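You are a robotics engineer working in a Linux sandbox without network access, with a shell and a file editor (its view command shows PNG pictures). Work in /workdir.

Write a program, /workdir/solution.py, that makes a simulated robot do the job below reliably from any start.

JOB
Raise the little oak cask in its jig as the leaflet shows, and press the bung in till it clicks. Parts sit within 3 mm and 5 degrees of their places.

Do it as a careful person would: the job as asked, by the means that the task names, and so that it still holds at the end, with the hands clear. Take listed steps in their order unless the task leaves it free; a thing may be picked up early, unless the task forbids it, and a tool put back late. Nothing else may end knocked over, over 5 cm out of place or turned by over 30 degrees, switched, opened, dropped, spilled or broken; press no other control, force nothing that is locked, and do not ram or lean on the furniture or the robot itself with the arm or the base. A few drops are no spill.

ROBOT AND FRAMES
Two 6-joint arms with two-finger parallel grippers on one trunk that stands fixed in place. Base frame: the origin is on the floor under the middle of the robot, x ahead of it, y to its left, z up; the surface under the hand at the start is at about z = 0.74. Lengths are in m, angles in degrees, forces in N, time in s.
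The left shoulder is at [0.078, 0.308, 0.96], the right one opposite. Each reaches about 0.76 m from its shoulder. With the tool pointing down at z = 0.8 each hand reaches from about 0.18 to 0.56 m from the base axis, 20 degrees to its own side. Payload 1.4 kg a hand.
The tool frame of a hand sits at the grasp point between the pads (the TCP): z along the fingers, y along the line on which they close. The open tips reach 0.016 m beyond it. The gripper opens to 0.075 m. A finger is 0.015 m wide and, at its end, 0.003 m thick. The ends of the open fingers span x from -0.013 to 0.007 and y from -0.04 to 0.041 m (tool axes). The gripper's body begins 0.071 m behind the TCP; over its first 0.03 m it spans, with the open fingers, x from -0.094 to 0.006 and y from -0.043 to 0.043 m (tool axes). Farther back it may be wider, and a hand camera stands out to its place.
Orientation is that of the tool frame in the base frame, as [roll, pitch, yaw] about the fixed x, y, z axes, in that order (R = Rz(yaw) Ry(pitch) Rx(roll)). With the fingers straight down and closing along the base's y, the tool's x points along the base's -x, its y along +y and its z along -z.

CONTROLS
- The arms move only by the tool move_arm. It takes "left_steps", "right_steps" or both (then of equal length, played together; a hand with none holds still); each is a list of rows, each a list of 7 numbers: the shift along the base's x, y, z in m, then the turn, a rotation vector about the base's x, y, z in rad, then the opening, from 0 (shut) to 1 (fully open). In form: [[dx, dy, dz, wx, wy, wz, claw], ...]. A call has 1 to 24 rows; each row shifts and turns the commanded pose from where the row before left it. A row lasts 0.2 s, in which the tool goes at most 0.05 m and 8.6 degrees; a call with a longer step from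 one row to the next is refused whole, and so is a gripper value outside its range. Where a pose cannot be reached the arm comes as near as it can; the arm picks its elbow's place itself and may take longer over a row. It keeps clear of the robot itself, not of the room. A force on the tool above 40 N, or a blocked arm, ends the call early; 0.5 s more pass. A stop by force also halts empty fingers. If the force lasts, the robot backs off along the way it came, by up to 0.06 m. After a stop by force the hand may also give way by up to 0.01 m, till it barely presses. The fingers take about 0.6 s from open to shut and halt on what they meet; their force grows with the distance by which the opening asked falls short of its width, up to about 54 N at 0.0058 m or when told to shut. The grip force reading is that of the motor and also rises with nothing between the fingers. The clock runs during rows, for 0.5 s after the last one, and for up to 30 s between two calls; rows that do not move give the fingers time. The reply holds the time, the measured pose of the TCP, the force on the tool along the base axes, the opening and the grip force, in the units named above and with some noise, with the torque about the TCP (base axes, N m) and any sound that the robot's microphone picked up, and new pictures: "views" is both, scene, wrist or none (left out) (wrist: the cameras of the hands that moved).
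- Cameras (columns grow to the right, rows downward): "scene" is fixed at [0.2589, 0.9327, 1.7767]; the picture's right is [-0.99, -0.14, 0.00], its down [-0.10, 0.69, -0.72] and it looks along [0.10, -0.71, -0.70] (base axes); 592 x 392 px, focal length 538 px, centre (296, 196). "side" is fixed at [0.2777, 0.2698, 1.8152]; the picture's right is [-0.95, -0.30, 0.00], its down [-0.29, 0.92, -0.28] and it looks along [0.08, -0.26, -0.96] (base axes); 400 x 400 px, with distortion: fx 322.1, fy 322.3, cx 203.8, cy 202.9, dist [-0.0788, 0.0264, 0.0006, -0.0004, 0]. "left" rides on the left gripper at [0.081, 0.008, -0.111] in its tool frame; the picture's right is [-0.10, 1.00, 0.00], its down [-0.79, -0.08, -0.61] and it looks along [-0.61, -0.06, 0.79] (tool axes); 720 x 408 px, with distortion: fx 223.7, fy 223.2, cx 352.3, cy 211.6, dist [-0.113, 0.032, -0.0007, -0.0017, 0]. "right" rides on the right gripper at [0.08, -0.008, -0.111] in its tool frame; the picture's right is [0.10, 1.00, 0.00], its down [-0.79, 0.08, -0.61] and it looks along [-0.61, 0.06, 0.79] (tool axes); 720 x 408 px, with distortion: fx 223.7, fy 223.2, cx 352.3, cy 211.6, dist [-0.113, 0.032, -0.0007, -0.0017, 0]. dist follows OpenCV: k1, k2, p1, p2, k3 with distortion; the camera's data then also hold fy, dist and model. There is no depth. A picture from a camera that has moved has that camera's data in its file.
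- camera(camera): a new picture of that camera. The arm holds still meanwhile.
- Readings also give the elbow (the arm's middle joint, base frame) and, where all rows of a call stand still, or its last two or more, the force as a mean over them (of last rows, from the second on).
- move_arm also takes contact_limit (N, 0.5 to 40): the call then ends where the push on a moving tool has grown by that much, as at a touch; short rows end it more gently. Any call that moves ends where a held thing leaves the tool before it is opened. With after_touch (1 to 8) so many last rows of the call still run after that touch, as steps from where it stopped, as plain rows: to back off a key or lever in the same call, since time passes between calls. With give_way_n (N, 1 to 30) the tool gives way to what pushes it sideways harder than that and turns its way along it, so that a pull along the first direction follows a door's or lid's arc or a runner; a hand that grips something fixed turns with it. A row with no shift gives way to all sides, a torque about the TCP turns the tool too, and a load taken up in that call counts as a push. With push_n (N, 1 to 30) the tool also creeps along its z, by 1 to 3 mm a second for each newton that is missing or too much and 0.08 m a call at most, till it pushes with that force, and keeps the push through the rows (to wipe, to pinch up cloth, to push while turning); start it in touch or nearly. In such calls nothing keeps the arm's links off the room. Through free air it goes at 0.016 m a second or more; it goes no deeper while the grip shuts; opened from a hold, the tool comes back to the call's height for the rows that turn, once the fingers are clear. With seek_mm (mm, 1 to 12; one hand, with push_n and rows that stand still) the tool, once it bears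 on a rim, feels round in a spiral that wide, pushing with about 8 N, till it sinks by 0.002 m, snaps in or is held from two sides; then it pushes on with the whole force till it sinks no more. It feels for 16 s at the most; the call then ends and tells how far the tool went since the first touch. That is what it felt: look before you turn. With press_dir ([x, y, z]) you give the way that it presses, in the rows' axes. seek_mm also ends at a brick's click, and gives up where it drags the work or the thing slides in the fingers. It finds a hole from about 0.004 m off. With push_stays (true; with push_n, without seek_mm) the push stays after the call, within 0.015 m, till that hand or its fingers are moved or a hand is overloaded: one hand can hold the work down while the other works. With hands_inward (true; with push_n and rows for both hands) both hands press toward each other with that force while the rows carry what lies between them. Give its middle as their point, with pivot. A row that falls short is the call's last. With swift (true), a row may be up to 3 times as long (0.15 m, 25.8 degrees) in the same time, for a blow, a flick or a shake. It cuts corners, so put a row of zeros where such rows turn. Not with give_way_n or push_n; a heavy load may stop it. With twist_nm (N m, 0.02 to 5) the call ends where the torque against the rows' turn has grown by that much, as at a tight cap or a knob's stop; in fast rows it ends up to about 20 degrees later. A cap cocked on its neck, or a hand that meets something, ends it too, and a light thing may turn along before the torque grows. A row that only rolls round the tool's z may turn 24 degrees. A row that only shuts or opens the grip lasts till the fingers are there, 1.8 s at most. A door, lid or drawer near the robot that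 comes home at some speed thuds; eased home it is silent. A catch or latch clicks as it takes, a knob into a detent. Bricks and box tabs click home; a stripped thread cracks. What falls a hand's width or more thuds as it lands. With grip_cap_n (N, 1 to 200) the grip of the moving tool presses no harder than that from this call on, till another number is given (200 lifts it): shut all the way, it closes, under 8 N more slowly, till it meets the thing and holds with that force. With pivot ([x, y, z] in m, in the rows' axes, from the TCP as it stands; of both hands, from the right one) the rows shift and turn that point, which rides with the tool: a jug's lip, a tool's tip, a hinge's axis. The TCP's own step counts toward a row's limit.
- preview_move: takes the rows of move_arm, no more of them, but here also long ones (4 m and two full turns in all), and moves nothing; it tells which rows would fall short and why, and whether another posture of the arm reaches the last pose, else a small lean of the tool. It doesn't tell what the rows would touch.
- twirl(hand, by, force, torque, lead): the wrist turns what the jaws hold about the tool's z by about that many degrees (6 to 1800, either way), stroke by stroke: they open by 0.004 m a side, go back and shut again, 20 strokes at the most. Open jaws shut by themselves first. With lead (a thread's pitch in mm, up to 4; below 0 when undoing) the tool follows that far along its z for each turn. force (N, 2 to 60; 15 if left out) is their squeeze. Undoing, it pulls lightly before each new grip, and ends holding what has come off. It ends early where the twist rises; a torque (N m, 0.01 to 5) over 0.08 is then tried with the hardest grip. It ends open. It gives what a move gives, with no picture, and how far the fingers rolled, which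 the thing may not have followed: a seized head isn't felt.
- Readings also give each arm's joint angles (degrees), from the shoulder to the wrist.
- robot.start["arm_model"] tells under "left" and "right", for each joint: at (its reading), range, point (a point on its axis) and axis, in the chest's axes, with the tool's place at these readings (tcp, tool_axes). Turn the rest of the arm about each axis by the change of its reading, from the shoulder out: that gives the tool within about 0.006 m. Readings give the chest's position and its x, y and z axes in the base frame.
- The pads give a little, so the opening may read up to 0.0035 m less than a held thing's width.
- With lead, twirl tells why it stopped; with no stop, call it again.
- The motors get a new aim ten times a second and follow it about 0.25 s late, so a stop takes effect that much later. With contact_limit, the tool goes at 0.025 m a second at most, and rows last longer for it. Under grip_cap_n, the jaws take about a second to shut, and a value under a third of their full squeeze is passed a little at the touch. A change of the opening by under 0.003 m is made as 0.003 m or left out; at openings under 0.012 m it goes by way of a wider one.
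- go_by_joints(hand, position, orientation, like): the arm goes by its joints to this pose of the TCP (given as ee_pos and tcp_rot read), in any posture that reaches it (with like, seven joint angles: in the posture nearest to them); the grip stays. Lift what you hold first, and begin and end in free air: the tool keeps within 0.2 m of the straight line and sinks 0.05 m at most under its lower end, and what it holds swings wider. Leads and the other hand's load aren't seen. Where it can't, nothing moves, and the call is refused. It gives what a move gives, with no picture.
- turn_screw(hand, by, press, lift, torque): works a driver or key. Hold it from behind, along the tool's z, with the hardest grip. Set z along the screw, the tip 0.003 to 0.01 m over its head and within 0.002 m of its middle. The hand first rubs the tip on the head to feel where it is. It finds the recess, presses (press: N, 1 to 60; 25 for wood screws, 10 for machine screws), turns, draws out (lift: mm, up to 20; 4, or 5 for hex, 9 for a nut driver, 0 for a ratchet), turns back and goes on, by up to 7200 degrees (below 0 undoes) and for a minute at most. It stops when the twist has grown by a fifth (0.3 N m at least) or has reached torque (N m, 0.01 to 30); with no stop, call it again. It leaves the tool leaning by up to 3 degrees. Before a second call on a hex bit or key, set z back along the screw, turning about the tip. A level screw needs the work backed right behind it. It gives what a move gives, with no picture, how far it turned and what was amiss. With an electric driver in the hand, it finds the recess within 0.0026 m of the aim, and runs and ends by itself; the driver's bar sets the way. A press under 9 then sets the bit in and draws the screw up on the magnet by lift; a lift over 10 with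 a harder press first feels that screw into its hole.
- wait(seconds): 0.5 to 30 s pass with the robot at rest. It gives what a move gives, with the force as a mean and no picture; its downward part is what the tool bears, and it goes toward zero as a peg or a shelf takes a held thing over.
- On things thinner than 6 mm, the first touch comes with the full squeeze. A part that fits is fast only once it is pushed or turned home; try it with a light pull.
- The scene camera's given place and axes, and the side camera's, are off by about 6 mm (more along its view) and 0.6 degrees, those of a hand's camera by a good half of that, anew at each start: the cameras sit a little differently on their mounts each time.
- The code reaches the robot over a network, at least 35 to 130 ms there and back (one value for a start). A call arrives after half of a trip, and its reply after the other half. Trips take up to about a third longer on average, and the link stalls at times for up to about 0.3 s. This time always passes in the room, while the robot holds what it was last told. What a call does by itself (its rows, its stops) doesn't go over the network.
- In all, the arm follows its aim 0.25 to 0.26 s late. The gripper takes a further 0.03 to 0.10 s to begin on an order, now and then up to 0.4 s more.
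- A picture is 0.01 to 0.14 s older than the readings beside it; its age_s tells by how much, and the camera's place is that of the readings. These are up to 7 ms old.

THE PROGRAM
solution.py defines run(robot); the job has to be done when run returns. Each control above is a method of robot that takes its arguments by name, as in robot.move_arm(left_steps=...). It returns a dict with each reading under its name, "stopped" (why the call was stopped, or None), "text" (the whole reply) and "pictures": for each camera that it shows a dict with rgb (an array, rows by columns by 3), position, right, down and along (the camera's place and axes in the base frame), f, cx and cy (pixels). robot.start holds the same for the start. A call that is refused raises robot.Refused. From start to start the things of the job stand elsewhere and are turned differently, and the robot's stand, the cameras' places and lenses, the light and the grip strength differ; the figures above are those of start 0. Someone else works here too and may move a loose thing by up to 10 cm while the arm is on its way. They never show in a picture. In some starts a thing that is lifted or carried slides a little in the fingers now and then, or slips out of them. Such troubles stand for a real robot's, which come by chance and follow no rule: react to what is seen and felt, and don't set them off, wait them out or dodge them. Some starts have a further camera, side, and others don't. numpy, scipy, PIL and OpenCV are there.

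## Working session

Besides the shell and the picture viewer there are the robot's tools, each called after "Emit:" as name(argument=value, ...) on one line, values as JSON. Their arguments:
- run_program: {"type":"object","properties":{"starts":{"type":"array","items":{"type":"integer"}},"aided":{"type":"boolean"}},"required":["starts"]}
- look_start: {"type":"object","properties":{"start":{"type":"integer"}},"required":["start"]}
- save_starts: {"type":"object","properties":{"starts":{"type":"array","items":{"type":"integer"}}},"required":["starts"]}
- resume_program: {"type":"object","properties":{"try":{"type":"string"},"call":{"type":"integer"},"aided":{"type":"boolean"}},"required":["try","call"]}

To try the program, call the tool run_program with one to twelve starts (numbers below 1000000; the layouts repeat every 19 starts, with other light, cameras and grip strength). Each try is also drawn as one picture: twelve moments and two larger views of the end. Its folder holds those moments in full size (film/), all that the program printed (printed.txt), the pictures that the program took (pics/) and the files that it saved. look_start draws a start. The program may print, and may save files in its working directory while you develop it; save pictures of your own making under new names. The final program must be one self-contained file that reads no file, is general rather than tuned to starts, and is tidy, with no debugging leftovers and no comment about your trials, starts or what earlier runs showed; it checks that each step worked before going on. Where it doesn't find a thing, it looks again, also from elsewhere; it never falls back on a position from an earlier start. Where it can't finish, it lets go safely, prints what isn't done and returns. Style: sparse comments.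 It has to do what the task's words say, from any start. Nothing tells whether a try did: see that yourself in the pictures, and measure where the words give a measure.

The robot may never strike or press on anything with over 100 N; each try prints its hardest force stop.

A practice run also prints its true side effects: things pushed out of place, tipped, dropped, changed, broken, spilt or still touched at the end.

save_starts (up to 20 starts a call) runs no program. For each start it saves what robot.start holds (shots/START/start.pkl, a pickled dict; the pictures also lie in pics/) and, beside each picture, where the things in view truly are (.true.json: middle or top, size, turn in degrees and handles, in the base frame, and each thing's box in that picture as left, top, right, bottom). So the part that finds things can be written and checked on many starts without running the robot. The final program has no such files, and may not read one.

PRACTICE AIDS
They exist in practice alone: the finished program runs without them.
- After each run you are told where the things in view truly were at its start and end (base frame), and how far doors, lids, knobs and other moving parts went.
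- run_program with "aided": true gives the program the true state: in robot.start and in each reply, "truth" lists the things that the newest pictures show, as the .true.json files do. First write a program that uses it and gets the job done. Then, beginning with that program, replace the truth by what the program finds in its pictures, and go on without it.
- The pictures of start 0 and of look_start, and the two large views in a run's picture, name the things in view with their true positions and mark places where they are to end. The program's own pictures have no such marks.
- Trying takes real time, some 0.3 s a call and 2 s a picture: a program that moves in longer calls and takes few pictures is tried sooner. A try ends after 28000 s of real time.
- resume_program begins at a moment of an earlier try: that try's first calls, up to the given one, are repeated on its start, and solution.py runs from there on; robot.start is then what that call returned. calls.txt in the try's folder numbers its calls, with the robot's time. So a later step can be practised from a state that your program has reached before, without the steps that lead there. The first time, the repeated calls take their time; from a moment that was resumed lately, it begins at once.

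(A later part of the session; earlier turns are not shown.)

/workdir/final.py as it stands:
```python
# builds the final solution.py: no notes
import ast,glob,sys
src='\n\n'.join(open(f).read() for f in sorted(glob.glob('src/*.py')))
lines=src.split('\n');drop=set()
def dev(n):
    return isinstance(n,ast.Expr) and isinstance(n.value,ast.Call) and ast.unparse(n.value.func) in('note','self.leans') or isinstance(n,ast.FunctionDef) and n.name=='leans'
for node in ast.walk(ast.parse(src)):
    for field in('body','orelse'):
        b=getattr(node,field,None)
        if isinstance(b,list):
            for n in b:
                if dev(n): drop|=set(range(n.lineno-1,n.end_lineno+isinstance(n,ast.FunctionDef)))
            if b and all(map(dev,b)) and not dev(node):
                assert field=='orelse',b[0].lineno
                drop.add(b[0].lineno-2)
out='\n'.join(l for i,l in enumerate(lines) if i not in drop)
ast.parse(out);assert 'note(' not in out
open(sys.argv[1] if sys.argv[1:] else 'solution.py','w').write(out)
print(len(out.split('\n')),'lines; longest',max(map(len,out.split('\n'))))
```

Emit:
run_program(starts=[120,116,110,111,112,113,114,115,117,118], aided=true)

```text
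start 120: the program ran to its end; ended at 1546 s after 945 calls; force stops 0; side effects: none; picture: runs/045_start120/film.png
truly, at the start (base frame, m): small hoop middle [0.418, 0.153, 0.748], turned -95.0 degrees; large hoop middle [0.416, -0.256, 0.747], turned -92.0 degrees; large hoop middle [0.418, 0.288, 0.747], turned -90.0 degrees; small hoop middle [0.396, -0.433, 0.748], turned -111.0 degrees; cask bottom middle [0.399, 0.025, 0.757], turned -95.0 degrees; oak stave middle [0.508, 0.092, 0.818], turned -90.0 degrees; oak stave middle [0.508, 0.148, 0.818], turned -90.0 degrees; oak stave middle [0.508, 0.204, 0.818], turned -90.0 degrees; oak stave middle [0.508, 0.26, 0.818], turned -90.0 degrees; oak stave middle [0.508, 0.316, 0.818], turned -90.0 degrees; oak stave middle [0.508, -0.192, 0.818], turned -90.0 degrees; oak stave middle [0.508, -0.248, 0.818], turned -90.0 degrees; oak stave middle [0.508, -0.304, 0.818], turned -90.0 degrees; oak stave middle [0.508, -0.36, 0.818], turned -90.0 degrees; cask head middle [0.38, -0.107, 0.754], turned -85.0 degrees; bung middle [0.507, -0.443, 0.754], turned -112.0 degrees
truly, at the end (base frame, m): small hoop middle [0.541, -0.05, 0.764], turned -94.0 degrees; large hoop middle [0.541, -0.051, 0.853], turned -85.0 degrees; large hoop middle [0.541, -0.051, 0.799], turned -143.0 degrees; small hoop middle [0.541, -0.051, 0.888], turned -60.0 degrees; cask bottom middle [0.542, -0.05, 0.769], turned -93.0 degrees; oak stave middle [0.566, -0.006, 0.826], turned 151.0 degrees; oak stave middle [0.491, -0.051, 0.826], turned -90.0 degrees; oak stave middle [0.534, -0.101, 0.826], turned -8.0 degrees; oak stave middle [0.502, -0.084, 0.826], turned -49.0 degrees; oak stave middle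 [0.589, -0.032, 0.826], turned 111.0 degrees; oak stave middle [0.532, -0.001, 0.826], turned -169.0 degrees; oak stave middle [0.502, -0.018, 0.826], turned -130.0 degrees; oak stave middle [0.568, -0.094, 0.826], turned 32.0 degrees; oak stave middle [0.59, -0.067, 0.826], turned 71.0 degrees; cask head middle [0.542, -0.05, 0.903], turned -84.0 degrees; bung middle [0.542, -0.05, 0.917], turned -65.0 degrees
Setback with the bottom: it has been moved.
Setback with the stave at 260 degrees: the stave does not go into the groove.
Setback with the stave at 180 degrees: a neighbour has been pushed in.
Setback with the stave at 180 degrees: a neighbour has been pushed in.

start 116: the program ran to its end; ended at 1390 s after 859 calls; force stops 0; side effects: none; picture: runs/045_start116/film.png
truly, at the start (base frame, m): small hoop middle [0.39, 0.142, 0.748], turned -85.0 degrees; large hoop middle [0.413, -0.252, 0.747], turned -96.0 degrees; large hoop middle [0.384, 0.313, 0.747], turned -79.0 degrees; small hoop middle [0.378, -0.415, 0.748], turned -97.0 degrees; cask bottom middle [0.378, 0.025, 0.757], turned -89.0 degrees; oak stave middle [0.508, 0.092, 0.818], turned -90.0 degrees; oak stave middle [0.508, 0.148, 0.818], turned -90.0 degrees; oak stave middle [0.508, 0.204, 0.818], turned -90.0 degrees; oak stave middle [0.508, 0.26, 0.818], turned -90.0 degrees; oak stave middle [0.508, 0.316, 0.818], turned -90.0 degrees; oak stave middle [0.508, -0.192, 0.818], turned -90.0 degrees; oak stave middle [0.508, -0.248, 0.818], turned -90.0 degrees; oak stave middle [0.508, -0.304, 0.818], turned -90.0 degrees; oak stave middle [0.508, -0.36, 0.818], turned -90.0 degrees; cask head middle [0.399, -0.112, 0.754], turned -85.0 degrees;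 bung middle [0.487, -0.412, 0.754], turned -103.0 degrees
truly, at the end (base frame, m): small hoop middle [0.541, -0.05, 0.764], turned -72.0 degrees; large hoop middle [0.541, -0.05, 0.853], turned -87.0 degrees; large hoop middle [0.541, -0.051, 0.799], turned -135.0 degrees; small hoop middle [0.541, -0.05, 0.888], turned -46.0 degrees; cask bottom middle [0.541, -0.05, 0.77], turned -87.0 degrees; oak stave middle [0.566, -0.006, 0.826], turned 151.0 degrees; oak stave middle [0.491, -0.05, 0.826], turned -90.0 degrees; oak stave middle [0.534, -0.101, 0.826], turned -8.0 degrees; oak stave middle [0.504, -0.084, 0.826], turned -49.0 degrees; oak stave middle [0.588, -0.032, 0.826], turned 111.0 degrees; oak stave middle [0.532, 0.0, 0.826], turned -169.0 degrees; oak stave middle [0.501, -0.018, 0.826], turned -130.0 degrees; oak stave middle [0.568, -0.093, 0.826], turned 32.0 degrees; oak stave middle [0.589, -0.066, 0.826], turned 71.0 degrees; cask head middle [0.542, -0.05, 0.903], turned -82.0 degrees; bung middle [0.542, -0.05, 0.917], turned -113.0 degrees
Setback with the stave at 180 degrees: a neighbour has been pushed in.

start 110: the program ran to its end; ended at 1366 s after 807 calls; force stops 0; side effects: none; picture: runs/045_start110/film.png
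truly, at the start (base frame, m): small hoop middle [0.368, 0.131, 0.748], turned -90.0 degrees; large hoop middle [0.398, -0.25, 0.747], turned -90.0 degrees; large hoop middle [0.401, 0.293, 0.747], turned -93.0 degrees; small hoop middle [0.406, -0.427, 0.748], turned -81.0 degrees; cask bottom middle [0.433, 0.012, 0.757], turned -94.0 degrees; oak stave middle [0.508, 0.092, 0.818], turned -90.0 degrees; oak stave middle [0.508, 0.148, 0.818], turned -90.0 degrees; oak stave middle [0.508, 0.204, 0.818], turned -90.0 degrees; oak stave middle [0.508, 0.26, 0.818], turned -90.0 degrees; oak stave middle [0.508, 0.316, 0.818], turned -90.0 degrees; oak stave middle [0.508, -0.192, 0.818], turned -90.0 degrees; oak stave middle [0.508, -0.248, 0.818], turned -90.0 degrees; oak stave middle [0.508, -0.304, 0.818], turned -90.0 degrees; oak stave middle [0.508, -0.36, 0.818], turned -90.0 degrees; cask head middle [0.409, -0.113, 0.754], turned -100.0 degrees; bung middle [0.534, -0.457, 0.754], turned -91.0 degrees
truly, at the end (base frame, m): small hoop middle [0.541, -0.05, 0.764], turned -80.0 degrees; large hoop middle [0.541, -0.05, 0.853], turned -81.0 degrees; large hoop middle [0.541, -0.05, 0.799], turned -151.0 degrees; small hoop middle [0.541, -0.05, 0.888], turned -36.0 degrees; cask bottom middle [0.542, -0.05, 0.769], turned -95.0 degrees; oak stave middle [0.503, -0.084, 0.826], turned -49.0 degrees; oak stave middle [0.533, -0.1, 0.826], turned -8.0 degrees; oak stave middle [0.491, -0.048, 0.826], turned -92.0 degrees; oak stave middle [0.567, -0.006, 0.826], turned 149.0 degrees; oak stave middle [0.589, -0.032, 0.826], turned 110.0 degrees; oak stave middle [0.534, 0.001, 0.826], turned -171.0 degrees; oak stave middle [0.504, -0.016, 0.826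], turned -131.0 degrees; oak stave middle [0.567, -0.093, 0.826], turned 31.0 degrees; oak stave middle [0.589, -0.067, 0.826], turned 70.0 degrees; cask head middle [0.542, -0.049, 0.903], turned -105.0 degrees; bung middle [0.542, -0.049, 0.917], turned -50.0 degrees

start 111: the program ran to its end; ended at 1569 s after 959 calls; force stops 0; side effects: none; picture: runs/045_start111/film.png
truly, at the start (base frame, m): small hoop middle [0.407, 0.151, 0.748], turned -81.0 degrees; large hoop middle [0.415, -0.249, 0.747], turned -87.0 degrees; large hoop middle [0.401, 0.306, 0.747], turned -82.0 degrees; small hoop middle [0.386, -0.4, 0.748], turned -110.0 degrees; cask bottom middle [0.419, 0.018, 0.757], turned -95.0 degrees; oak stave middle [0.508, 0.092, 0.818], turned -90.0 degrees; oak stave middle [0.508, 0.148, 0.818], turned -90.0 degrees; oak stave middle [0.508, 0.204, 0.818], turned -90.0 degrees; oak stave middle [0.508, 0.26, 0.818], turned -90.0 degrees; oak stave middle [0.508, 0.316, 0.818], turned -90.0 degrees; oak stave middle [0.508, -0.192, 0.818], turned -90.0 degrees; oak stave middle [0.508, -0.248, 0.818], turned -90.0 degrees; oak stave middle [0.508, -0.304, 0.818], turned -90.0 degrees; oak stave middle [0.508, -0.36, 0.818], turned -90.0 degrees; cask head middle [0.414, -0.105, 0.754], turned -78.0 degrees; bung middle [0.502, -0.473, 0.754], turned -112.0 degrees
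truly, at the end (base frame, m): small hoop middle [0.541, -0.051, 0.764], turned -80.0 degrees; large hoop middle [0.542, -0.051, 0.853], turned -70.0 degrees; large hoop middle [0.542, -0.051, 0.799], turned -135.0 degrees; small hoop middle [0.542, -0.051, 0.888], turned -69.0 degrees; cask bottom middle [0.542, -0.05, 0.769], turned -88.0 degrees; oak stave middle [0.492, -0.052, 0.826], turned -89.0 degrees; oak stave middle [0.505, -0.086, 0.826], turned -46.0 degrees; oak stave middle [0.536, -0.101, 0.826], turned -7.0 degrees; oak stave middle [0.566, -0.006, 0.826], turned 153.0 degrees; oak stave middle [0.589, -0.031, 0.826], turned 113.0 degrees; oak stave middle [0.502, -0.019, 0.826], turned -129.0 degrees; oak stave middle [0.531, -0.001, 0.826], turned -168.0 degrees; oak stave middle [0.569, -0.092, 0.826], turned 33.0 degrees; oak stave middle [0.591, -0.065, 0.826], turned 73.0 degrees; cask head middle [0.543, -0.05, 0.903], turned -82.0 degrees; bung middle [0.543, -0.05, 0.917], turned -63.0 degrees
Setback with the stave at 300 degrees: the stave does not go into the groove.
Setback with the stave at 180 degrees: a neighbour has been pushed in.

start 112: the program ran to its end; ended at 1353 s after 791 calls; force stops 0; side effects: none; picture: runs/045_start112/film.png
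truly, at the start (base frame, m): small hoop middle [0.415, 0.154, 0.748], turned -79.0 degrees; large hoop middle [0.38, -0.252, 0.747], turned -83.0 degrees; large hoop middle [0.405, 0.315, 0.747], turned -106.0 degrees; small hoop middle [0.404, -0.429, 0.748], turned -98.0 degrees; cask bottom middle [0.373, 0.03, 0.757], turned -89.0 degrees; oak stave middle [0.508, 0.092, 0.818], turned -90.0 degrees; oak stave middle [0.508, 0.148, 0.818], turned -90.0 degrees; oak stave middle [0.508, 0.204, 0.818], turned -90.0 degrees; oak stave middle [0.508, 0.26, 0.818], turned -90.0 degrees; oak stave middle [0.508, 0.316, 0.818], turned -90.0 degrees; oak stave middle [0.508, -0.192, 0.818], turned -90.0 degrees; oak stave middle [0.508, -0.248, 0.818], turned -90.0 degrees; oak stave middle [0.508, -0.304, 0.818], turned -90.0 degrees; oak stave middle [0.508, -0.36, 0.818], turned -90.0 degrees; cask head middle [0.423, -0.107, 0.754], turned -81.0 degrees; bung middle [0.554, -0.337, 0.754], turned -82.0 degrees
truly, at the end (base frame, m): small hoop middle [0.541, -0.05, 0.764], turned -79.0 degrees; large hoop middle [0.541, -0.051, 0.853], turned -72.0 degrees; large hoop middle [0.541, -0.05, 0.799], turned -158.0 degrees; small hoop middle [0.541, -0.051, 0.888], turned -46.0 degrees; cask bottom middle [0.542, -0.05, 0.769], turned -92.0 degrees; oak stave middle [0.491, -0.048, 0.826], turned -92.0 degrees; oak stave middle [0.533, -0.1, 0.826], turned -9.0 degrees; oak stave middle [0.503, -0.083, 0.826], turned -49.0 degrees; oak stave middle [0.568, -0.007, 0.826], turned 149.0 degrees; oak stave middle [0.59, -0.033, 0.826], turned 109.0 degrees; oak stave middle [0.534, 0.0, 0.826], turned -172.0 degrees; oak stave middle [0.503, -0.016, 0.826],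 turned -132.0 degrees; oak stave middle [0.567, -0.094, 0.826], turned 30.0 degrees; oak stave middle [0.589, -0.068, 0.826], turned 69.0 degrees; cask head middle [0.542, -0.05, 0.903], turned -83.0 degrees; bung middle [0.542, -0.05, 0.917], turned -52.0 degrees

start 113: the program ran to its end; ended at 1286 s after 775 calls; force stops 0; side effects: none; picture: runs/045_start113/film.png
truly, at the start (base frame, m): small hoop middle [0.399, 0.152, 0.748], turned -85.0 degrees; large hoop middle [0.407, -0.263, 0.747], turned -91.0 degrees; large hoop middle [0.399, 0.323, 0.747], turned -72.0 degrees; small hoop middle [0.406, -0.418, 0.748], turned -65.0 degrees; cask bottom middle [0.431, 0.005, 0.757], turned -78.0 degrees; oak stave middle [0.508, 0.092, 0.818], turned -90.0 degrees; oak stave middle [0.508, 0.148, 0.818], turned -90.0 degrees; oak stave middle [0.508, 0.204, 0.818], turned -90.0 degrees; oak stave middle [0.508, 0.26, 0.818], turned -90.0 degrees; oak stave middle [0.508, 0.316, 0.818], turned -90.0 degrees; oak stave middle [0.508, -0.192, 0.818], turned -90.0 degrees; oak stave middle [0.508, -0.248, 0.818], turned -90.0 degrees; oak stave middle [0.508, -0.304, 0.818], turned -90.0 degrees; oak stave middle [0.508, -0.36, 0.818], turned -90.0 degrees; cask head middle [0.378, -0.119, 0.754], turned -85.0 degrees; bung middle [0.551, -0.473, 0.754], turned -130.0 degrees
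truly, at the end (base frame, m): small hoop middle [0.541, -0.05, 0.764], turned -73.0 degrees; large hoop middle [0.541, -0.049, 0.853], turned -73.0 degrees; large hoop middle [0.541, -0.05, 0.799], turned -121.0 degrees; small hoop middle [0.541, -0.049, 0.888], turned -19.0 degrees; cask bottom middle [0.541, -0.051, 0.769], turned -91.0 degrees; oak stave middle [0.503, -0.083, 0.826], turned -48.0 degrees; oak stave middle [0.533, -0.1, 0.826], turned -8.0 degrees; oak stave middle [0.491, -0.048, 0.826], turned -92.0 degrees; oak stave middle [0.567, -0.006, 0.826], turned 150.0 degrees; oak stave middle [0.589, -0.032, 0.826], turned 110.0 degrees; oak stave middle [0.533, 0.001, 0.826], turned -171.0 degrees; oak stave middle [0.503, -0.016, 0.826], turned -131.0 degrees; oak stave middle [0.568, -0.093, 0.826], turned 31.0 degrees; oak stave middle [0.589, -0.066, 0.826], turned 70.0 degrees; cask head middle [0.542, -0.05, 0.903], turned -95.0 degrees; bung middle [0.542, -0.05, 0.917], turned -89.0 degrees

start 114: the program ran to its end; ended at 1390 s after 794 calls; force stops 0; side effects: none; picture: runs/045_start114/film.png
truly, at the start (base frame, m): small hoop middle [0.384, 0.156, 0.748], turned -76.0 degrees; large hoop middle [0.415, -0.259, 0.747], turned -96.0 degrees; large hoop middle [0.423, 0.306, 0.747], turned -89.0 degrees; small hoop middle [0.386, -0.436, 0.748], turned -91.0 degrees; cask bottom middle [0.376, 0.026, 0.757], turned -98.0 degrees; oak stave middle [0.508, 0.092, 0.818], turned -90.0 degrees; oak stave middle [0.508, 0.148, 0.818], turned -90.0 degrees; oak stave middle [0.508, 0.204, 0.818], turned -90.0 degrees; oak stave middle [0.508, 0.26, 0.818], turned -90.0 degrees; oak stave middle [0.508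, 0.316, 0.818], turned -90.0 degrees; oak stave middle [0.508, -0.192, 0.818], turned -90.0 degrees; oak stave middle [0.508, -0.248, 0.818], turned -90.0 degrees; oak stave middle [0.508, -0.304, 0.818], turned -90.0 degrees; oak stave middle [0.508, -0.36, 0.818], turned -90.0 degrees; cask head middle [0.413, -0.118, 0.754], turned -84.0 degrees; bung middle [0.482, -0.475, 0.754], turned -58.0 degrees
truly, at the end (base frame, m): small hoop middle [0.541, -0.05, 0.764], turned -65.0 degrees; large hoop middle [0.542, -0.051, 0.853], turned -80.0 degrees; large hoop middle [0.542, -0.05, 0.799], turned -140.0 degrees; small hoop middle [0.542, -0.051, 0.888], turned -40.0 degrees; cask bottom middle [0.542, -0.05, 0.769], turned -91.0 degrees; oak stave middle [0.567, -0.006, 0.826], turned 151.0 degrees; oak stave middle [0.491, -0.05, 0.826], turned -90.0 degrees; oak stave middle [0.535, -0.101, 0.826], turned -8.0 degrees; oak stave middle [0.504, -0.085, 0.826], turned -47.0 degrees; oak stave middle [0.589, -0.032, 0.826], turned 112.0 degrees; oak stave middle [0.533, 0.0, 0.826], turned -169.0 degrees; oak stave middle [0.502, -0.018, 0.826], turned -130.0 degrees; oak stave middle [0.569, -0.093, 0.826], turned 32.0 degrees; oak stave middle [0.59, -0.066, 0.826], turned 72.0 degrees; cask head middle [0.543, -0.049, 0.903], turned -82.0 degrees; bung middle [0.543, -0.049, 0.917], turned -9.0 degrees
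Setback with the stave at 100 degrees: stopped in row 8 (right hand): the held thing left the tool; the commanded pose is now the measured one.

start 115: the program ran to its end; ended at 1392 s after 833 calls; force stops 0; side effects: none; picture: runs/045_start115/film.png
truly, at the start (base frame, m): small hoop middle [0.401, 0.142, 0.748], turned -89.0 degrees; large hoop middle [0.409, -0.262, 0.747], turned -91.0 degrees; large hoop middle [0.391, 0.283, 0.747], turned -88.0 degrees; small hoop middle [0.412, -0.411, 0.748], turned -88.0 degrees; cask bottom middle [0.419, 0.017, 0.757], turned -98.0 degrees; oak stave middle [0.508, 0.092, 0.818], turned -90.0 degrees; oak stave middle [0.508, 0.148, 0.818], turned -90.0 degrees; oak stave middle [0.508, 0.204, 0.818], turned -90.0 degrees; oak stave middle [0.508, 0.26, 0.818], turned -90.0 degrees; oak stave middle [0.508, 0.316, 0.818], turned -90.0 degrees; oak stave middle [0.508, -0.192, 0.818], turned -90.0 degrees; oak stave middle [0.508, -0.248, 0.818], turned -90.0 degrees; oak stave middle [0.508, -0.304, 0.818], turned -90.0 degrees; oak stave middle [0.508, -0.36, 0.818], turned -90.0 degrees; cask head middle [0.377, -0.11, 0.754], turned -78.0 degrees; bung middle [0.509, -0.461, 0.754], turned -101.0 degrees
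truly, at the end (base frame, m): small hoop middle [0.541, -0.05, 0.764], turned -79.0 degrees; large hoop middle [0.542, -0.05, 0.799], turned -61.0 degrees; large hoop middle [0.542, -0.05, 0.853], turned -146.0 degrees; small hoop middle [0.542, -0.05, 0.888], turned -40.0 degrees; cask bottom middle [0.542, -0.05, 0.769], turned -90.0 degrees; oak stave middle [0.504, -0.084, 0.826], turned -48.0 degrees; oak stave middle [0.535, -0.101, 0.826], turned -9.0 degrees; oak stave middle [0.491, -0.049, 0.826], turned -91.0 degrees; oak stave middle [0.567, -0.006, 0.826], turned 150.0 degrees; oak stave middle [0.589, -0.032, 0.826], turned 111.0 degrees; oak stave middle [0.533, 0.0, 0.826], turned -170.0 degrees; oak stave middle [0.503, -0.017, 0.826], turned -131.0 degrees; oak stave middle [0.568, -0.094, 0.826], turned 32.0 degrees; oak stave middle [0.59, -0.067, 0.826], turned 71.0 degrees; cask head middle [0.543, -0.05, 0.903], turned -80.0 degrees; bung middle [0.543, -0.05, 0.917], turned -50.0 degrees
Setback with the chest hoop: it has been moved.

start 117: the program ran to its end; ended at 1336 s after 820 calls; force stops 0; side effects: none; picture: runs/045_start117/film.png
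truly, at the start (base frame, m): small hoop middle [0.41, 0.145, 0.748], turned -92.0 degrees; large hoop middle [0.382, -0.25, 0.747], turned -89.0 degrees; large hoop middle [0.421, 0.335, 0.747], turned -93.0 degrees; small hoop middle [0.382, -0.393, 0.748], turned -103.0 degrees; cask bottom middle [0.402, 0.03, 0.757], turned -89.0 degrees; oak stave middle [0.508, 0.092, 0.818], turned -90.0 degrees; oak stave middle [0.508, 0.148, 0.818], turned -90.0 degrees; oak stave middle [0.508, 0.204, 0.818], turned -90.0 degrees; oak stave middle [0.508, 0.26, 0.818], turned -90.0 degrees; oak stave middle [0.508, 0.316, 0.818], turned -90.0 degrees; oak stave middle [0.508, -0.192, 0.818], turned -90.0 degrees; oak stave middle [0.508, -0.248, 0.818], turned -90.0 degrees; oak stave middle [0.508, -0.304, 0.818], turned -90.0 degrees; oak stave middle [0.508, -0.36, 0.818], turned -90.0 degrees; cask head middle [0.401, -0.101, 0.754], turned -94.0 degrees; bung middle [0.591, -0.471, 0.754], turned -57.0 degrees
truly, at the end (base frame, m): small hoop middle [0.54, -0.05, 0.764], turned -80.0 degrees; large hoop middle [0.541, -0.049, 0.853], turned -67.0 degrees; large hoop middle [0.541, -0.05, 0.799], turned -149.0 degrees; small hoop middle [0.541, -0.049, 0.888], turned -54.0 degrees; cask bottom middle [0.541, -0.05, 0.769], turned -92.0 degrees; oak stave middle [0.491, -0.05, 0.826], turned -91.0 degrees; oak stave middle [0.503, -0.084, 0.826], turned -48.0 degrees; oak stave middle [0.533, -0.1, 0.826], turned -8.0 degrees; oak stave middle [0.566, -0.005, 0.826], turned 150.0 degrees; oak stave middle [0.589, -0.032, 0.826], turned 110.0 degrees; oak stave middle [0.533, 0.001, 0.826], turned -170.0 degrees; oak stave middle [0.503, -0.017, 0.826],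 turned -131.0 degrees; oak stave middle [0.567, -0.093, 0.826], turned 31.0 degrees; oak stave middle [0.589, -0.066, 0.826], turned 70.0 degrees; cask head middle [0.542, -0.049, 0.903], turned -98.0 degrees; bung middle [0.542, -0.049, 0.917], turned -16.0 degrees

start 118: the program ran to its end; ended at 1730 s after 1037 calls; force stops 0; side effects: none; picture: runs/045_start118/film.png
truly, at the start (base frame, m): small hoop middle [0.392, 0.148, 0.748], turned -85.0 degrees; large hoop middle [0.413, -0.262, 0.747], turned -89.0 degrees; large hoop middle [0.402, 0.294, 0.747], turned -80.0 degrees; small hoop middle [0.423, -0.421, 0.748], turned -93.0 degrees; cask bottom middle [0.399, 0.022, 0.757], turned -91.0 degrees; oak stave middle [0.508, 0.092, 0.818], turned -90.0 degrees; oak stave middle [0.508, 0.148, 0.818], turned -90.0 degrees; oak stave middle [0.508, 0.204, 0.818], turned -90.0 degrees; oak stave middle [0.508, 0.26, 0.818], turned -90.0 degrees; oak stave middle [0.508, 0.316, 0.818], turned -90.0 degrees; oak stave middle [0.508, -0.192, 0.818], turned -90.0 degrees; oak stave middle [0.508, -0.248, 0.818], turned -90.0 degrees; oak stave middle [0.508, -0.304, 0.818], turned -90.0 degrees; oak stave middle [0.508, -0.36, 0.818], turned -90.0 degrees; cask head middle [0.376, -0.107, 0.754], turned -85.0 degrees; bung middle [0.631, -0.431, 0.754], turned -104.0 degrees
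truly, at the end (base frame, m): small hoop middle [0.541, -0.049, 0.764], turned -72.0 degrees; large hoop middle [0.542, -0.05, 0.853], turned -79.0 degrees; large hoop middle [0.542, -0.05, 0.799], turned -136.0 degrees; small hoop middle [0.541, -0.05, 0.888], turned -41.0 degrees; cask bottom middle [0.542, -0.05, 0.769], turned -93.0 degrees; oak stave middle [0.568, -0.006, 0.826], turned 150.0 degrees; oak stave middle [0.491, -0.049, 0.826], turned -91.0 degrees; oak stave middle [0.503, -0.083, 0.826], turned -49.0 degrees; oak stave middle [0.533, -0.1, 0.826], turned -9.0 degrees; oak stave middle [0.59, -0.033, 0.826], turned 110.0 degrees; oak stave middle [0.503, -0.016, 0.826], turned -131.0 degrees; oak stave middle [0.534, 0.0, 0.826], turned -171.0 degrees; oak stave middle [0.567, -0.093, 0.826], turned 30.0 degrees; oak stave middle [0.59, -0.067, 0.826], turned 70.0 degrees; cask head middle [0.542, -0.049, 0.903], turned -90.0 degrees; bung middle [0.542, -0.049, 0.917], turned -62.0 degrees
Setback with the stave at 260 degrees: the fingers do not get to their place.
Setback with the stave at 260 degrees: it is jammed, or barely in the fingers.
Setback with the stave at 260 degrees: it is jammed, or barely in the fingers.
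Setback with the stave at 220 degrees: it is jammed, or barely in the fingers.
Setback with the stave at 220 degrees: it is jammed, or barely in the fingers.
Setback with the stave at 180 degrees: a neighbour has been pushed in.
Setback with the stave at 180 degrees: a neighbour has been pushed in.
```

```bash
cd /workdir; for d in runs/045_*; do echo "$(basename $d) $(grep inject $d/notes.txt) | $(grep review $d/notes.txt | cut -c1-90) ex $(grep -c examined $d/notes.txt) reg $(grep -c regained $d/notes.txt)"; done; grep -h examined runs/045_*/notes.txt | grep -v "examined 180" | cut -c1-100; awk '/STEP 8 /,/STEP 9 /' runs/045_start118/notes.txt | grep -E "plan|grip|jam|held|setback" | cut -c1-150;  awk '/STEP 10 /,/STEP 11 /' runs/045_start118/notes.txt | grep -E "plan|grip|jam|held|setback" | cut -c1-150; cat t29.py
```

```text
045_start110 533 inject 6.992 | 578 review [77.8 94.3 62.8 66.7 94.1 92.  96.3 95.7 95.5] ex 1 reg 3
045_start111 586 inject 8.074 | 704 review [95.7 94.6 73.9 68.5 82.4 99.8 96.9 99.8 99.8] ex 3 reg 26
045_start112 483 inject -5.033 | 543 review [94.9 73.5 84.6 88.9 92.8 97.2 94.4 99.5 93.8] ex 1 reg 4
045_start113 528 inject -5.34 | 571 review [95.7 95.5 63.6 66.7 86.7 94.4 99.1 95.7 92.4] ex 1 reg 10
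045_start114 532 inject 6.869 | 586 review [ 89.5  92.3  80.   97.3  89.2  91.5  94.4 100.   92.9] ex 1 reg 5
045_start115 524 inject 7.196 | 587 review [ 74.  100.   50.2  59.1  90.5  93.9  85.2  95.8  91.2] ex 2 reg 10
045_start116 523 inject -6.37 | 637 review [88.  93.5 96.3 66.7 76.9 94.  87.1 98.  94.2] ex 3 reg 13
045_start117 545 inject 6.217 | 600 review [ 95.7  94.3  66.2 100.   87.5  93.1  90.4 100.   94.1] ex 1 reg 4
045_start118 660 inject -8.757 | 823 review [78.4 95.8 83.3 82.4 94.5 95.1 92.2 97.6 85.1] ex 5 reg 19
045_start120 577 inject 8.828 | 725 review [73.4 93.3 57.9 83.7 76.  93.8 88.7 98.1 97.1] ex 6 reg 22
624 examined 220 0.9667 65 [-1.3  0.1  2. ] 8.868
636 examined 220 0.9632 65 [ 1.7  0.  -0.1] 0.9878
589 examined 340 0.8041 30 [ 0.3  0.6 -0. ] 0.5004
554 examined 140 0.9633 64 [-1.5  1.7  1.3] 8.531
572 examined 140 0.9662 75 [1.  4.8 0.1] 0.3153
690 examined 140 0.9446 74 [1.1 1.  2.1] 10.77
704 examined 140 0.9827 80 [1.2 1.2 0.1] 0.1009
742 examined 140 0.9799 68 [1.  0.3 1.6] 9.149
757 examined 140 0.946 92 [1.3 0.7 0.4] 0.1153
619 examined 220 0.9662 54 [ 0.7 -0.4  1.2] 10.15
633 examined 220 0.9492 48 [ 1.8  0.2 -0.4] 0.744
669 examined 220 0.9811 51 [0.1 0.9 1.8] 8.853
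682 examined 220 0.9122 45 [ 1.5  1.3 -0.8] 0.6971
727 examined 340 0.8899 31 [-0.7  0.3 -0. ] 0.7149
365 plan 1.477 left stave [511.6 203.4] lean 47 [0.  1.5 0. ]
383 setback the fingers do not get to their place
383 plan 1.736 left stave [511.1 205.7] lean 47 [0.  1.8 0. ]
396 grip stave [ 0.5  0.   1.  -0.   0.7 -0. ] 0.0084
398 held stave 0.4444 9 0.0084 [ -0.1  -3.9 144.2 -99.1  98.7  43.2]
398 jam True [-6.3 -4.4  1.3 -0.9  3.1 -0.5]
400 held stave 0.8234 27 0.0084 [ -0.3  -4.2 143.5 -99.7  98.2  42.7]
400 jam True [-7.7 -0.8  4.1 -2.   3.3 -1. ]
402 held stave 0.7688 83 0.0084 [ -0.5  -4.2 143.7 -99.9  97.5  44.3]
402 jam True [-6.2  3.8  8.2 -3.5  2.1 -1.2]
406 setback it is jammed, or barely in the fingers
406 plan 1.387 left stave [519.1 193.8] lean 47 [ 0.  -1.5  0. ]
418 grip stave [ 1.3 -0.  -0.2 -0.  -1.5  0. ] 0.0084
420 held stave 0.7187 37 0.0084 [ -0.1  -2.2 144.3 -99.5 101.6  43.5]
420 jam True [ 1.9 -7.6  1.7 -1.6 -2.6 -0.5]
422 held stave 0.7985 42 0.008 [ -0.8  -0.6 148.7 -98.4  98.5  46.1]
422 jam False [ 2.2  3.1 -2.2 -5.  -1.4 -0.9]
426 setback it is jammed, or barely in the fingers
426 plan 1.484 left stave [510.5 259.9] lean 47 [0.  1.8 0. ]
437 grip stave [ 0.1 -0.  -0.2 -0.   0.2  0. ] 0.0086
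439 held stave 0.8015 108 0.0086 [ -1.   -2.8 142.9 -98.4  97.6  43.7]
443 held stave 0.9767 147 0.0086 [  -1.1   -3.4  143.5 -100.4   96.4   43.3]
513 plan 0.685 left stave [511.1 189.6] lean 35 [ 0.  -1.2  0. ]
523 grip stave [ 0.9  0.   0.7  0.   0.2 -0. ] 0.008
525 held stave 0.8439 158 0.008 [  -0.6   -4.4  148.3 -100.9  108.9   34.6]
525 jam False [ 0.9 -8.4 -1.2 -3.1  0.5  3.2]
529 setback it is jammed, or barely in the fingers
529 plan 0.6986 left stave [508.  191.2] lean 35 [ 0.  -1.2  0. ]
542 grip stave [ 0.9 -0.   0.5  0.   0.6 -0. ] 0.0084
544 held stave 0.7674 126 0.0084 [  -0.3   -3.   145.1 -106.3  106.6   34.7]
544 jam True [ 1.6 -4.9  2.  -1.2  0.3 -0.5]
546 held stave 0.7839 143 0.0084 [  -0.7   -3.3  144.9 -104.1  107.9   33.8]
546 jam True [ 0.  -4.   2.8 -2.9  0.7  2.1]
548 held stave 0.8056 154 0.0084 [  -0.8   -3.2  144.9 -102.6  107.4   35. ]
548 jam True [ 0.3 -1.8  3.7 -4.9  0.5  2.8]
552 setback it is jammed, or barely in the fingers
552 plan 0.6807 left stave [508.5 194.8] lean 35 [ 0.  -1.2  0. ]
563 grip stave [-0.5  0.   1.5  0.   0.1 -0. ] 0.0084
565 held stave 0.9107 122 0.0084 [  -0.8   -4.4  145.2 -104.9  106.4   33.8]
569 held stave 0.8876 120 0.0084 [  -1.    -4.9  145.5 -104.8  106.1   33.5]
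from see import *
np.set_printoptions(precision=1,suppress=True,linewidth=220)
for f in sorted(glob.glob('runs/'+sys.argv[1]+'*')):
    r=f[5:]
    try: S,L,N=shots(r)
    except Exception as e: continue
    st={x[2]:x[0] for x in N if x[1]=='STEP'};out=[]
    for k in range(3,14):
        if k in st:
            n=max(j for j in S if j<=st[k]);s=S[n];x=[x for x in true(L,n) if 'bottom' in x['name']]
            t=next(t for t in s[5] if t[0]=='bottom');j=next(t for t in s[5] if t[0]=='jig')
            out.append('%4s/%4.1f'%('%d'%((x[0]['yaw']+180)%180-90) if x else '-',(bearing(t[1])+90)%180-90))
    print(r.ljust(12),'jig %.1f'%bearing(j[1]),*out)
```

```bash
cd /workdir && export OMP_NUM_THREADS=1; python3 t29.py 045; python3 t29.py 040; python3 t29.py 043
```

```text
045_start110 jig -0.4   -2/-1.6   -2/-1.6   -3/-3.1   -4/-3.9   -4/-4.1   -4/-4.4   -4/-3.8   -4/-4.1   -4/-3.3   -5/-3.3   -5/-0.9
045_start111 jig -0.1    1/ 0.3    1/ 0.9    1/ 0.4    0/ 0.1    0/-0.3    0/ 0.4    0/ 1.2    0/-0.0    1/ 1.0    2/ 0.3    2/ 0.0
045_start112 jig 0.2   -2/-1.3   -2/-0.9   -2/-1.8   -2/-1.7   -4/-2.8   -4/-3.3   -4/-2.7   -3/-2.8   -2/-1.1   -2/-1.3   -2/-0.0
045_start113 jig 0.2    0/ 0.3    0/ 0.4    0/ 1.4    1/ 0.5    0/ 0.5    1/ 0.5    1/-0.1    0/ 0.6    0/ 0.9   -1/-0.4   -1/ 0.1
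045_start114 jig 0.5    0/ 0.7    0/ 0.8   -1/-0.6   -1/ 0.0   -1/ 0.2   -1/-0.1    0/ 0.3    0/ 0.8    0/ 1.1   -1/-0.7   -1/ 0.3
045_start115 jig 0.1   -1/-0.5   -1/-0.9    1/ 0.4    0/ 0.8   -1/-0.9    0/-0.1    0/-2.2    2/ 2.1    2/ 1.6    0/-0.6    0/-0.0
045_start116 jig 0.3    0/ 0.2    0/ 0.6    1/ 1.3    1/ 1.5    1/ 1.4    1/ 1.0    1/ 0.5    1/ 1.0    1/ 1.3    3/ 2.2    3/ 0.7
045_start117 jig 0.4    1/ 0.6    1/ 1.3    0/ 0.1    0/ 0.3    0/ 0.4    0/ 0.4   -1/-3.7    0/ 0.7   -1/ 0.5   -1/-0.6   -2/ 0.2
045_start118 jig 0.1    0/-0.2    0/ 0.1   -1/-0.9   -1/-0.6   -2/-1.3   -1/-1.8   -2/-3.6   -2/-2.3   -4/-2.5   -6/-3.7   -3/-0.2
045_start120 jig -0.4    0/-0.2    0/-0.0   -2/-2.1   -2/-1.9   -3/-2.8   -3/-2.7   -1/-4.3   -1/-1.2   -1/-1.5   -1/-2.0   -3/-1.1
040_start10  jig -0.3    0/-0.3    0/-0.1
040_start100 jig 0.3    0/ 0.3    0/ 0.3
040_start13  jig 0.4    0/ 0.7    0/ 0.5
040_start15  jig -0.4    1/-0.2    1/ 0.2
040_start16  jig -0.2   -1/-0.7   -2/-1.4
040_start19  jig 0.6    1/ 1.8    1/ 1.3
040_start2   jig 0.7    1/ 2.0    2/ 2.3
040_start20  jig 0.2   -1/ 0.7   -1/-0.2
043_start116 jig 0.3   -1/-0.8   -1/-0.6   -1/-0.6   -1/-0.1   -1/-0.3    0/-0.1    0/-1.9   -1/-0.2   -1/ 0.0    0/-0.4    0/ 0.1
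043_start119 jig -0.3   -1/-1.4   -1/-1.4   -2/-2.8   -2/-2.5   -3/-2.9   -3/-3.2   -2/-3.0   -2/-2.4   -2/-1.8   -3/-2.2   -2/-0.8
043_start120 jig -0.2    0/-0.3    0/-0.2    0/-0.4    0/ 0.5   -1/-0.7    0/-0.3    0/-1.4    0/-0.4    0/ 0.1    0/-0.5    0/-0.3
043_start123 jig -0.3    0/-0.3    0/-0.2    1/ 0.3   -1/ 2.5   -3/-2.0   -3/-3.2   -3/-2.9   -3/-2.8   -3/-3.1   -2/-2.5   -2/-0.9
```

```bash
cd /workdir && export OMP_NUM_THREADS=1; (python3 t29.py 032; python3 t29.py 036; python3 t29.py 038) | awk 'NF>12' | sed 's|/ *[-0-9.]*||g'
```

```text
032_start12  jig -0.1    2    2    2    2    1
032_start28  jig -0.1    1    1    1    2    3    3    8    9
036_start100 jig -0.1    1    1    1    1    1    1    1    1    1    1    1
036_start101 jig -0.3   -1   -1   -2   -2   -2   -2   -2   -3   -2   -4   -3
036_start103 jig -0.6    0    0   -2   -2   -2   -2   -2   -1   -1    0    1
036_start104 jig -0.3    0    0    0    0   -1   -1   -5   -5   -3   -3   -3
036_start105 jig -0.3   -1   -1    1    1    1   -1   -1    1    0    0    2
036_start106 jig -0.3    1    1    2    3    3    3    2    2    1    1    1
036_start107 jig -0.1    0    0   -2   -2   -2   -2   -2   -2    0    0    0
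036_start21  jig -0.0   -1   -1   -3   -3   -4   -4   -4   -4   -5   -4   -4
036_start34  jig -0.4   -1   -1   -1   -1   -1   -2   -1   -1   -2   -1   -1
036_start35  jig 0.1    1    1   -3   -3   -3   -3   -3   -3   -2   -2   -3
036_start37  jig 0.5   -5   -5   -5   -5   -4   -4   -7   -7   -7   -7   -7
036_start55  jig 0.1    0    0    0    0    0    0    1    2    1    3    3
038_start1   jig 0.2    1    1    1    0    1    1    0    0    1    0    0
038_start100 jig -0.1    0    0    0   -2   -4   -5   -5   -5   -6   -6   -6
038_start101 jig -0.2    1    1    0    1    1    1    2    2    2    2    2
038_start102 jig -0.1   -1   -1    0    0    0    0    0    0    1    2    2
038_start14  jig -0.2   -1   -1    0    1    1    1    1    1    0    0    1
038_start17  jig -0.1    0    0    0    0   -1   -1    0    0   -2   -2   -3
038_start18  jig 0.4    0    0    0   -1    0   -1    0    0    0    0    0
038_start35  jig 0.2    1    1    1    1    1    1    1    1    1   -1   -1
038_start7   jig -0.1    0    0    0    0    0   -1   -1   -1   -2   -2   -1
038_start9   jig -0.1    0    0    0    0   -1    0    2    2    3    3    3
```

```bash
cd /workdir && python3 final.py && cp solution.py final_v3.py && python3 -m pyflakes solution.py 2>&1 | head; diff final_v2.py final_v3.py
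```

```text
2093 lines; longest 120
python3.13: No module named pyflakes
787c787,790
<                 thing.seen = np.average(matches, weights=points['border'] + 0.1)
---
>                 thing.seen, top = np.average(matches, weights=points['border'] + 0.1), points['X'][:, 2] > 0.138
>                 if thing.kind == 'stave' and isinstance(thing.carrier, Thing) and top.sum() > 5:
>                     # In the ring, its neighbours' edges may pass for its sides, but not for its top.
>                     thing.seen = min(thing.seen, matches[top].mean() + 0.25)
1565c1568
<         return Ways([low + [in_ring(13, 0, 84, 0, tilt)] for tilt in (6, 10)], [0, 0.03])
---
>         return Ways([low + [in_ring(out, 0, 84, 0, tilt) for out in (13, 22)] for tilt in (6, 10)], [0, 0.03])
1581c1584
<         self.fitted = {}
---
>         self.fitted, self.pushed = {}, []
1607a1611
>                 self.check(hand)
1710a1715,1718
>         if name == 'waist hoop':
>             # It may have tipped off one of its narrow ledges.
>             self.fitted[name].shake(spread(0.5, 1.5))
>             self.watch(hand, self.fitted[name])
1714,1715c1722,1723
<         miss = offset(seat, thing.T)
<         return thing.seen > 0.45 and norm(miss[:2]) < 3 and abs(miss[2]) < 1.6 and slant(seat, thing.T) < 2
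---
>         miss, level = offset(seat, thing.T), slant(seat, thing.T) < (1.1 if name == 'waist hoop' else 2)
>         return thing.seen > 0.45 and norm(miss[:2]) < 3 and abs(miss[2]) < 1.6 and level
1755a1764
>         shy = np.clip(2.5 * sum(np.sign(azimuth - a) for a in self.pushed if a in beside), -5, 5)
1757c1766,1767
<             self.lower(hand, lambda _: groove() @ T, [(0, [2, 1.2, 4], 2)], near)
---
>             self.lower(hand, lambda _: groove() @ in_ring(0, shy, 0) @ T, [(0, [2, 1.2, 4], 2)], near)
>             self.mind(hand, beside)
1762,1763c1772
<             if any(self.slumps(a) for a in beside):
<                 raise Setback('a neighbour has been pushed in')
---
>             self.mind(hand, beside)
1771a1781,1789
>     def mind(self, hand, beside):
>         """Makes sure that the neighbours of the held stave still stand."""
>         for azimuth in beside:
>             if len(beside) == 2 and self.ring[azimuth].seen < 0.5:
>                 self.ponder(hand, hand.photo(), self.ring[azimuth], azimuth)
>             if self.slumps(azimuth):
>                 self.pushed.append(azimuth)
>                 raise Setback('a neighbour has been pushed in')
> 
1780c1798
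<             if stave.seen < 0.4:
---
>             if stave.seen < 0.45:
1794a1813,1818
>     def review(self, _):
>         """Looks into the closed ring to see that every stave stands."""
>         self.examine(self.ring[ORDER[-1]], ORDER[-1])
>         for azimuth in ORDER:
>             self.plumb(azimuth, 0.6)
> 
1832a1857,1867
>     def ponder(self, hand, picture, thing, name):
>         """Tries how else a part may lean in its seat, till that suits the picture."""
>         if name in ORDER:
>             sigma, leans = spread([1.5, 1.5, 2], [3, 3, 5]), [about((0, 0, 8), turn('y', -a)) for a in (0, 7, 14, 21)]
>         else:
>             room, spin = RIMS[name][2] / 2, pose(R=turn('z', bearing(thing.local)))
>             sigma, leans = spread([2, 2, 0.7 * room], [5, 5, 0]), [raised(T, room * MM) @ spin for T in TIPPED]
>         for T in leans:
>             if thing.seen < 0.65:
>                 self.regain(hand, picture, thing, sigma, self.seat(name) @ T)
> 
1843,1847c1878
<             for tipped in TIPPED if name in RIMS else []:
<                 if thing.seen < 0.65:
<                     room = RIMS[name][2] / 2
<                     hanging = self.seat(name) @ raised(tipped, room * MM) @ pose(R=turn('z', bearing(thing.local)))
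<                     self.regain(hand, picture, thing, spread([2, 2, 0.7 * room], [5, 5, 0]), hanging)
---
>             self.ponder(hand, picture, thing, name)
1870c1901,1902
<             if thing.seen > 0.5 and (presses == 3 or name == 'bung' or slant(self.seat(name), thing.T) > 12):
---
>             sunk = name == 'waist hoop' and offset(self.seat(name), thing.T)[2] < 0.5
>             if thing.seen > 0.5 and (presses == 3 or name == 'bung' or sunk or slant(self.seat(name), thing.T) > 12):
2004a2037,2039
>         for head, hoop in product(self.spare('head'), self.spare('large hoop')):
>             if norm((head.T - hoop.T)[:3, 3]) < 0.012:
>                 self.shift(head, PARTS['head'][1])
2044c2079
<          *[(Cooper.stand, azimuth) for azimuth in ORDER],
---
>          *[(Cooper.stand, azimuth) for azimuth in ORDER], (Cooper.review, 'check of the ring'),
```

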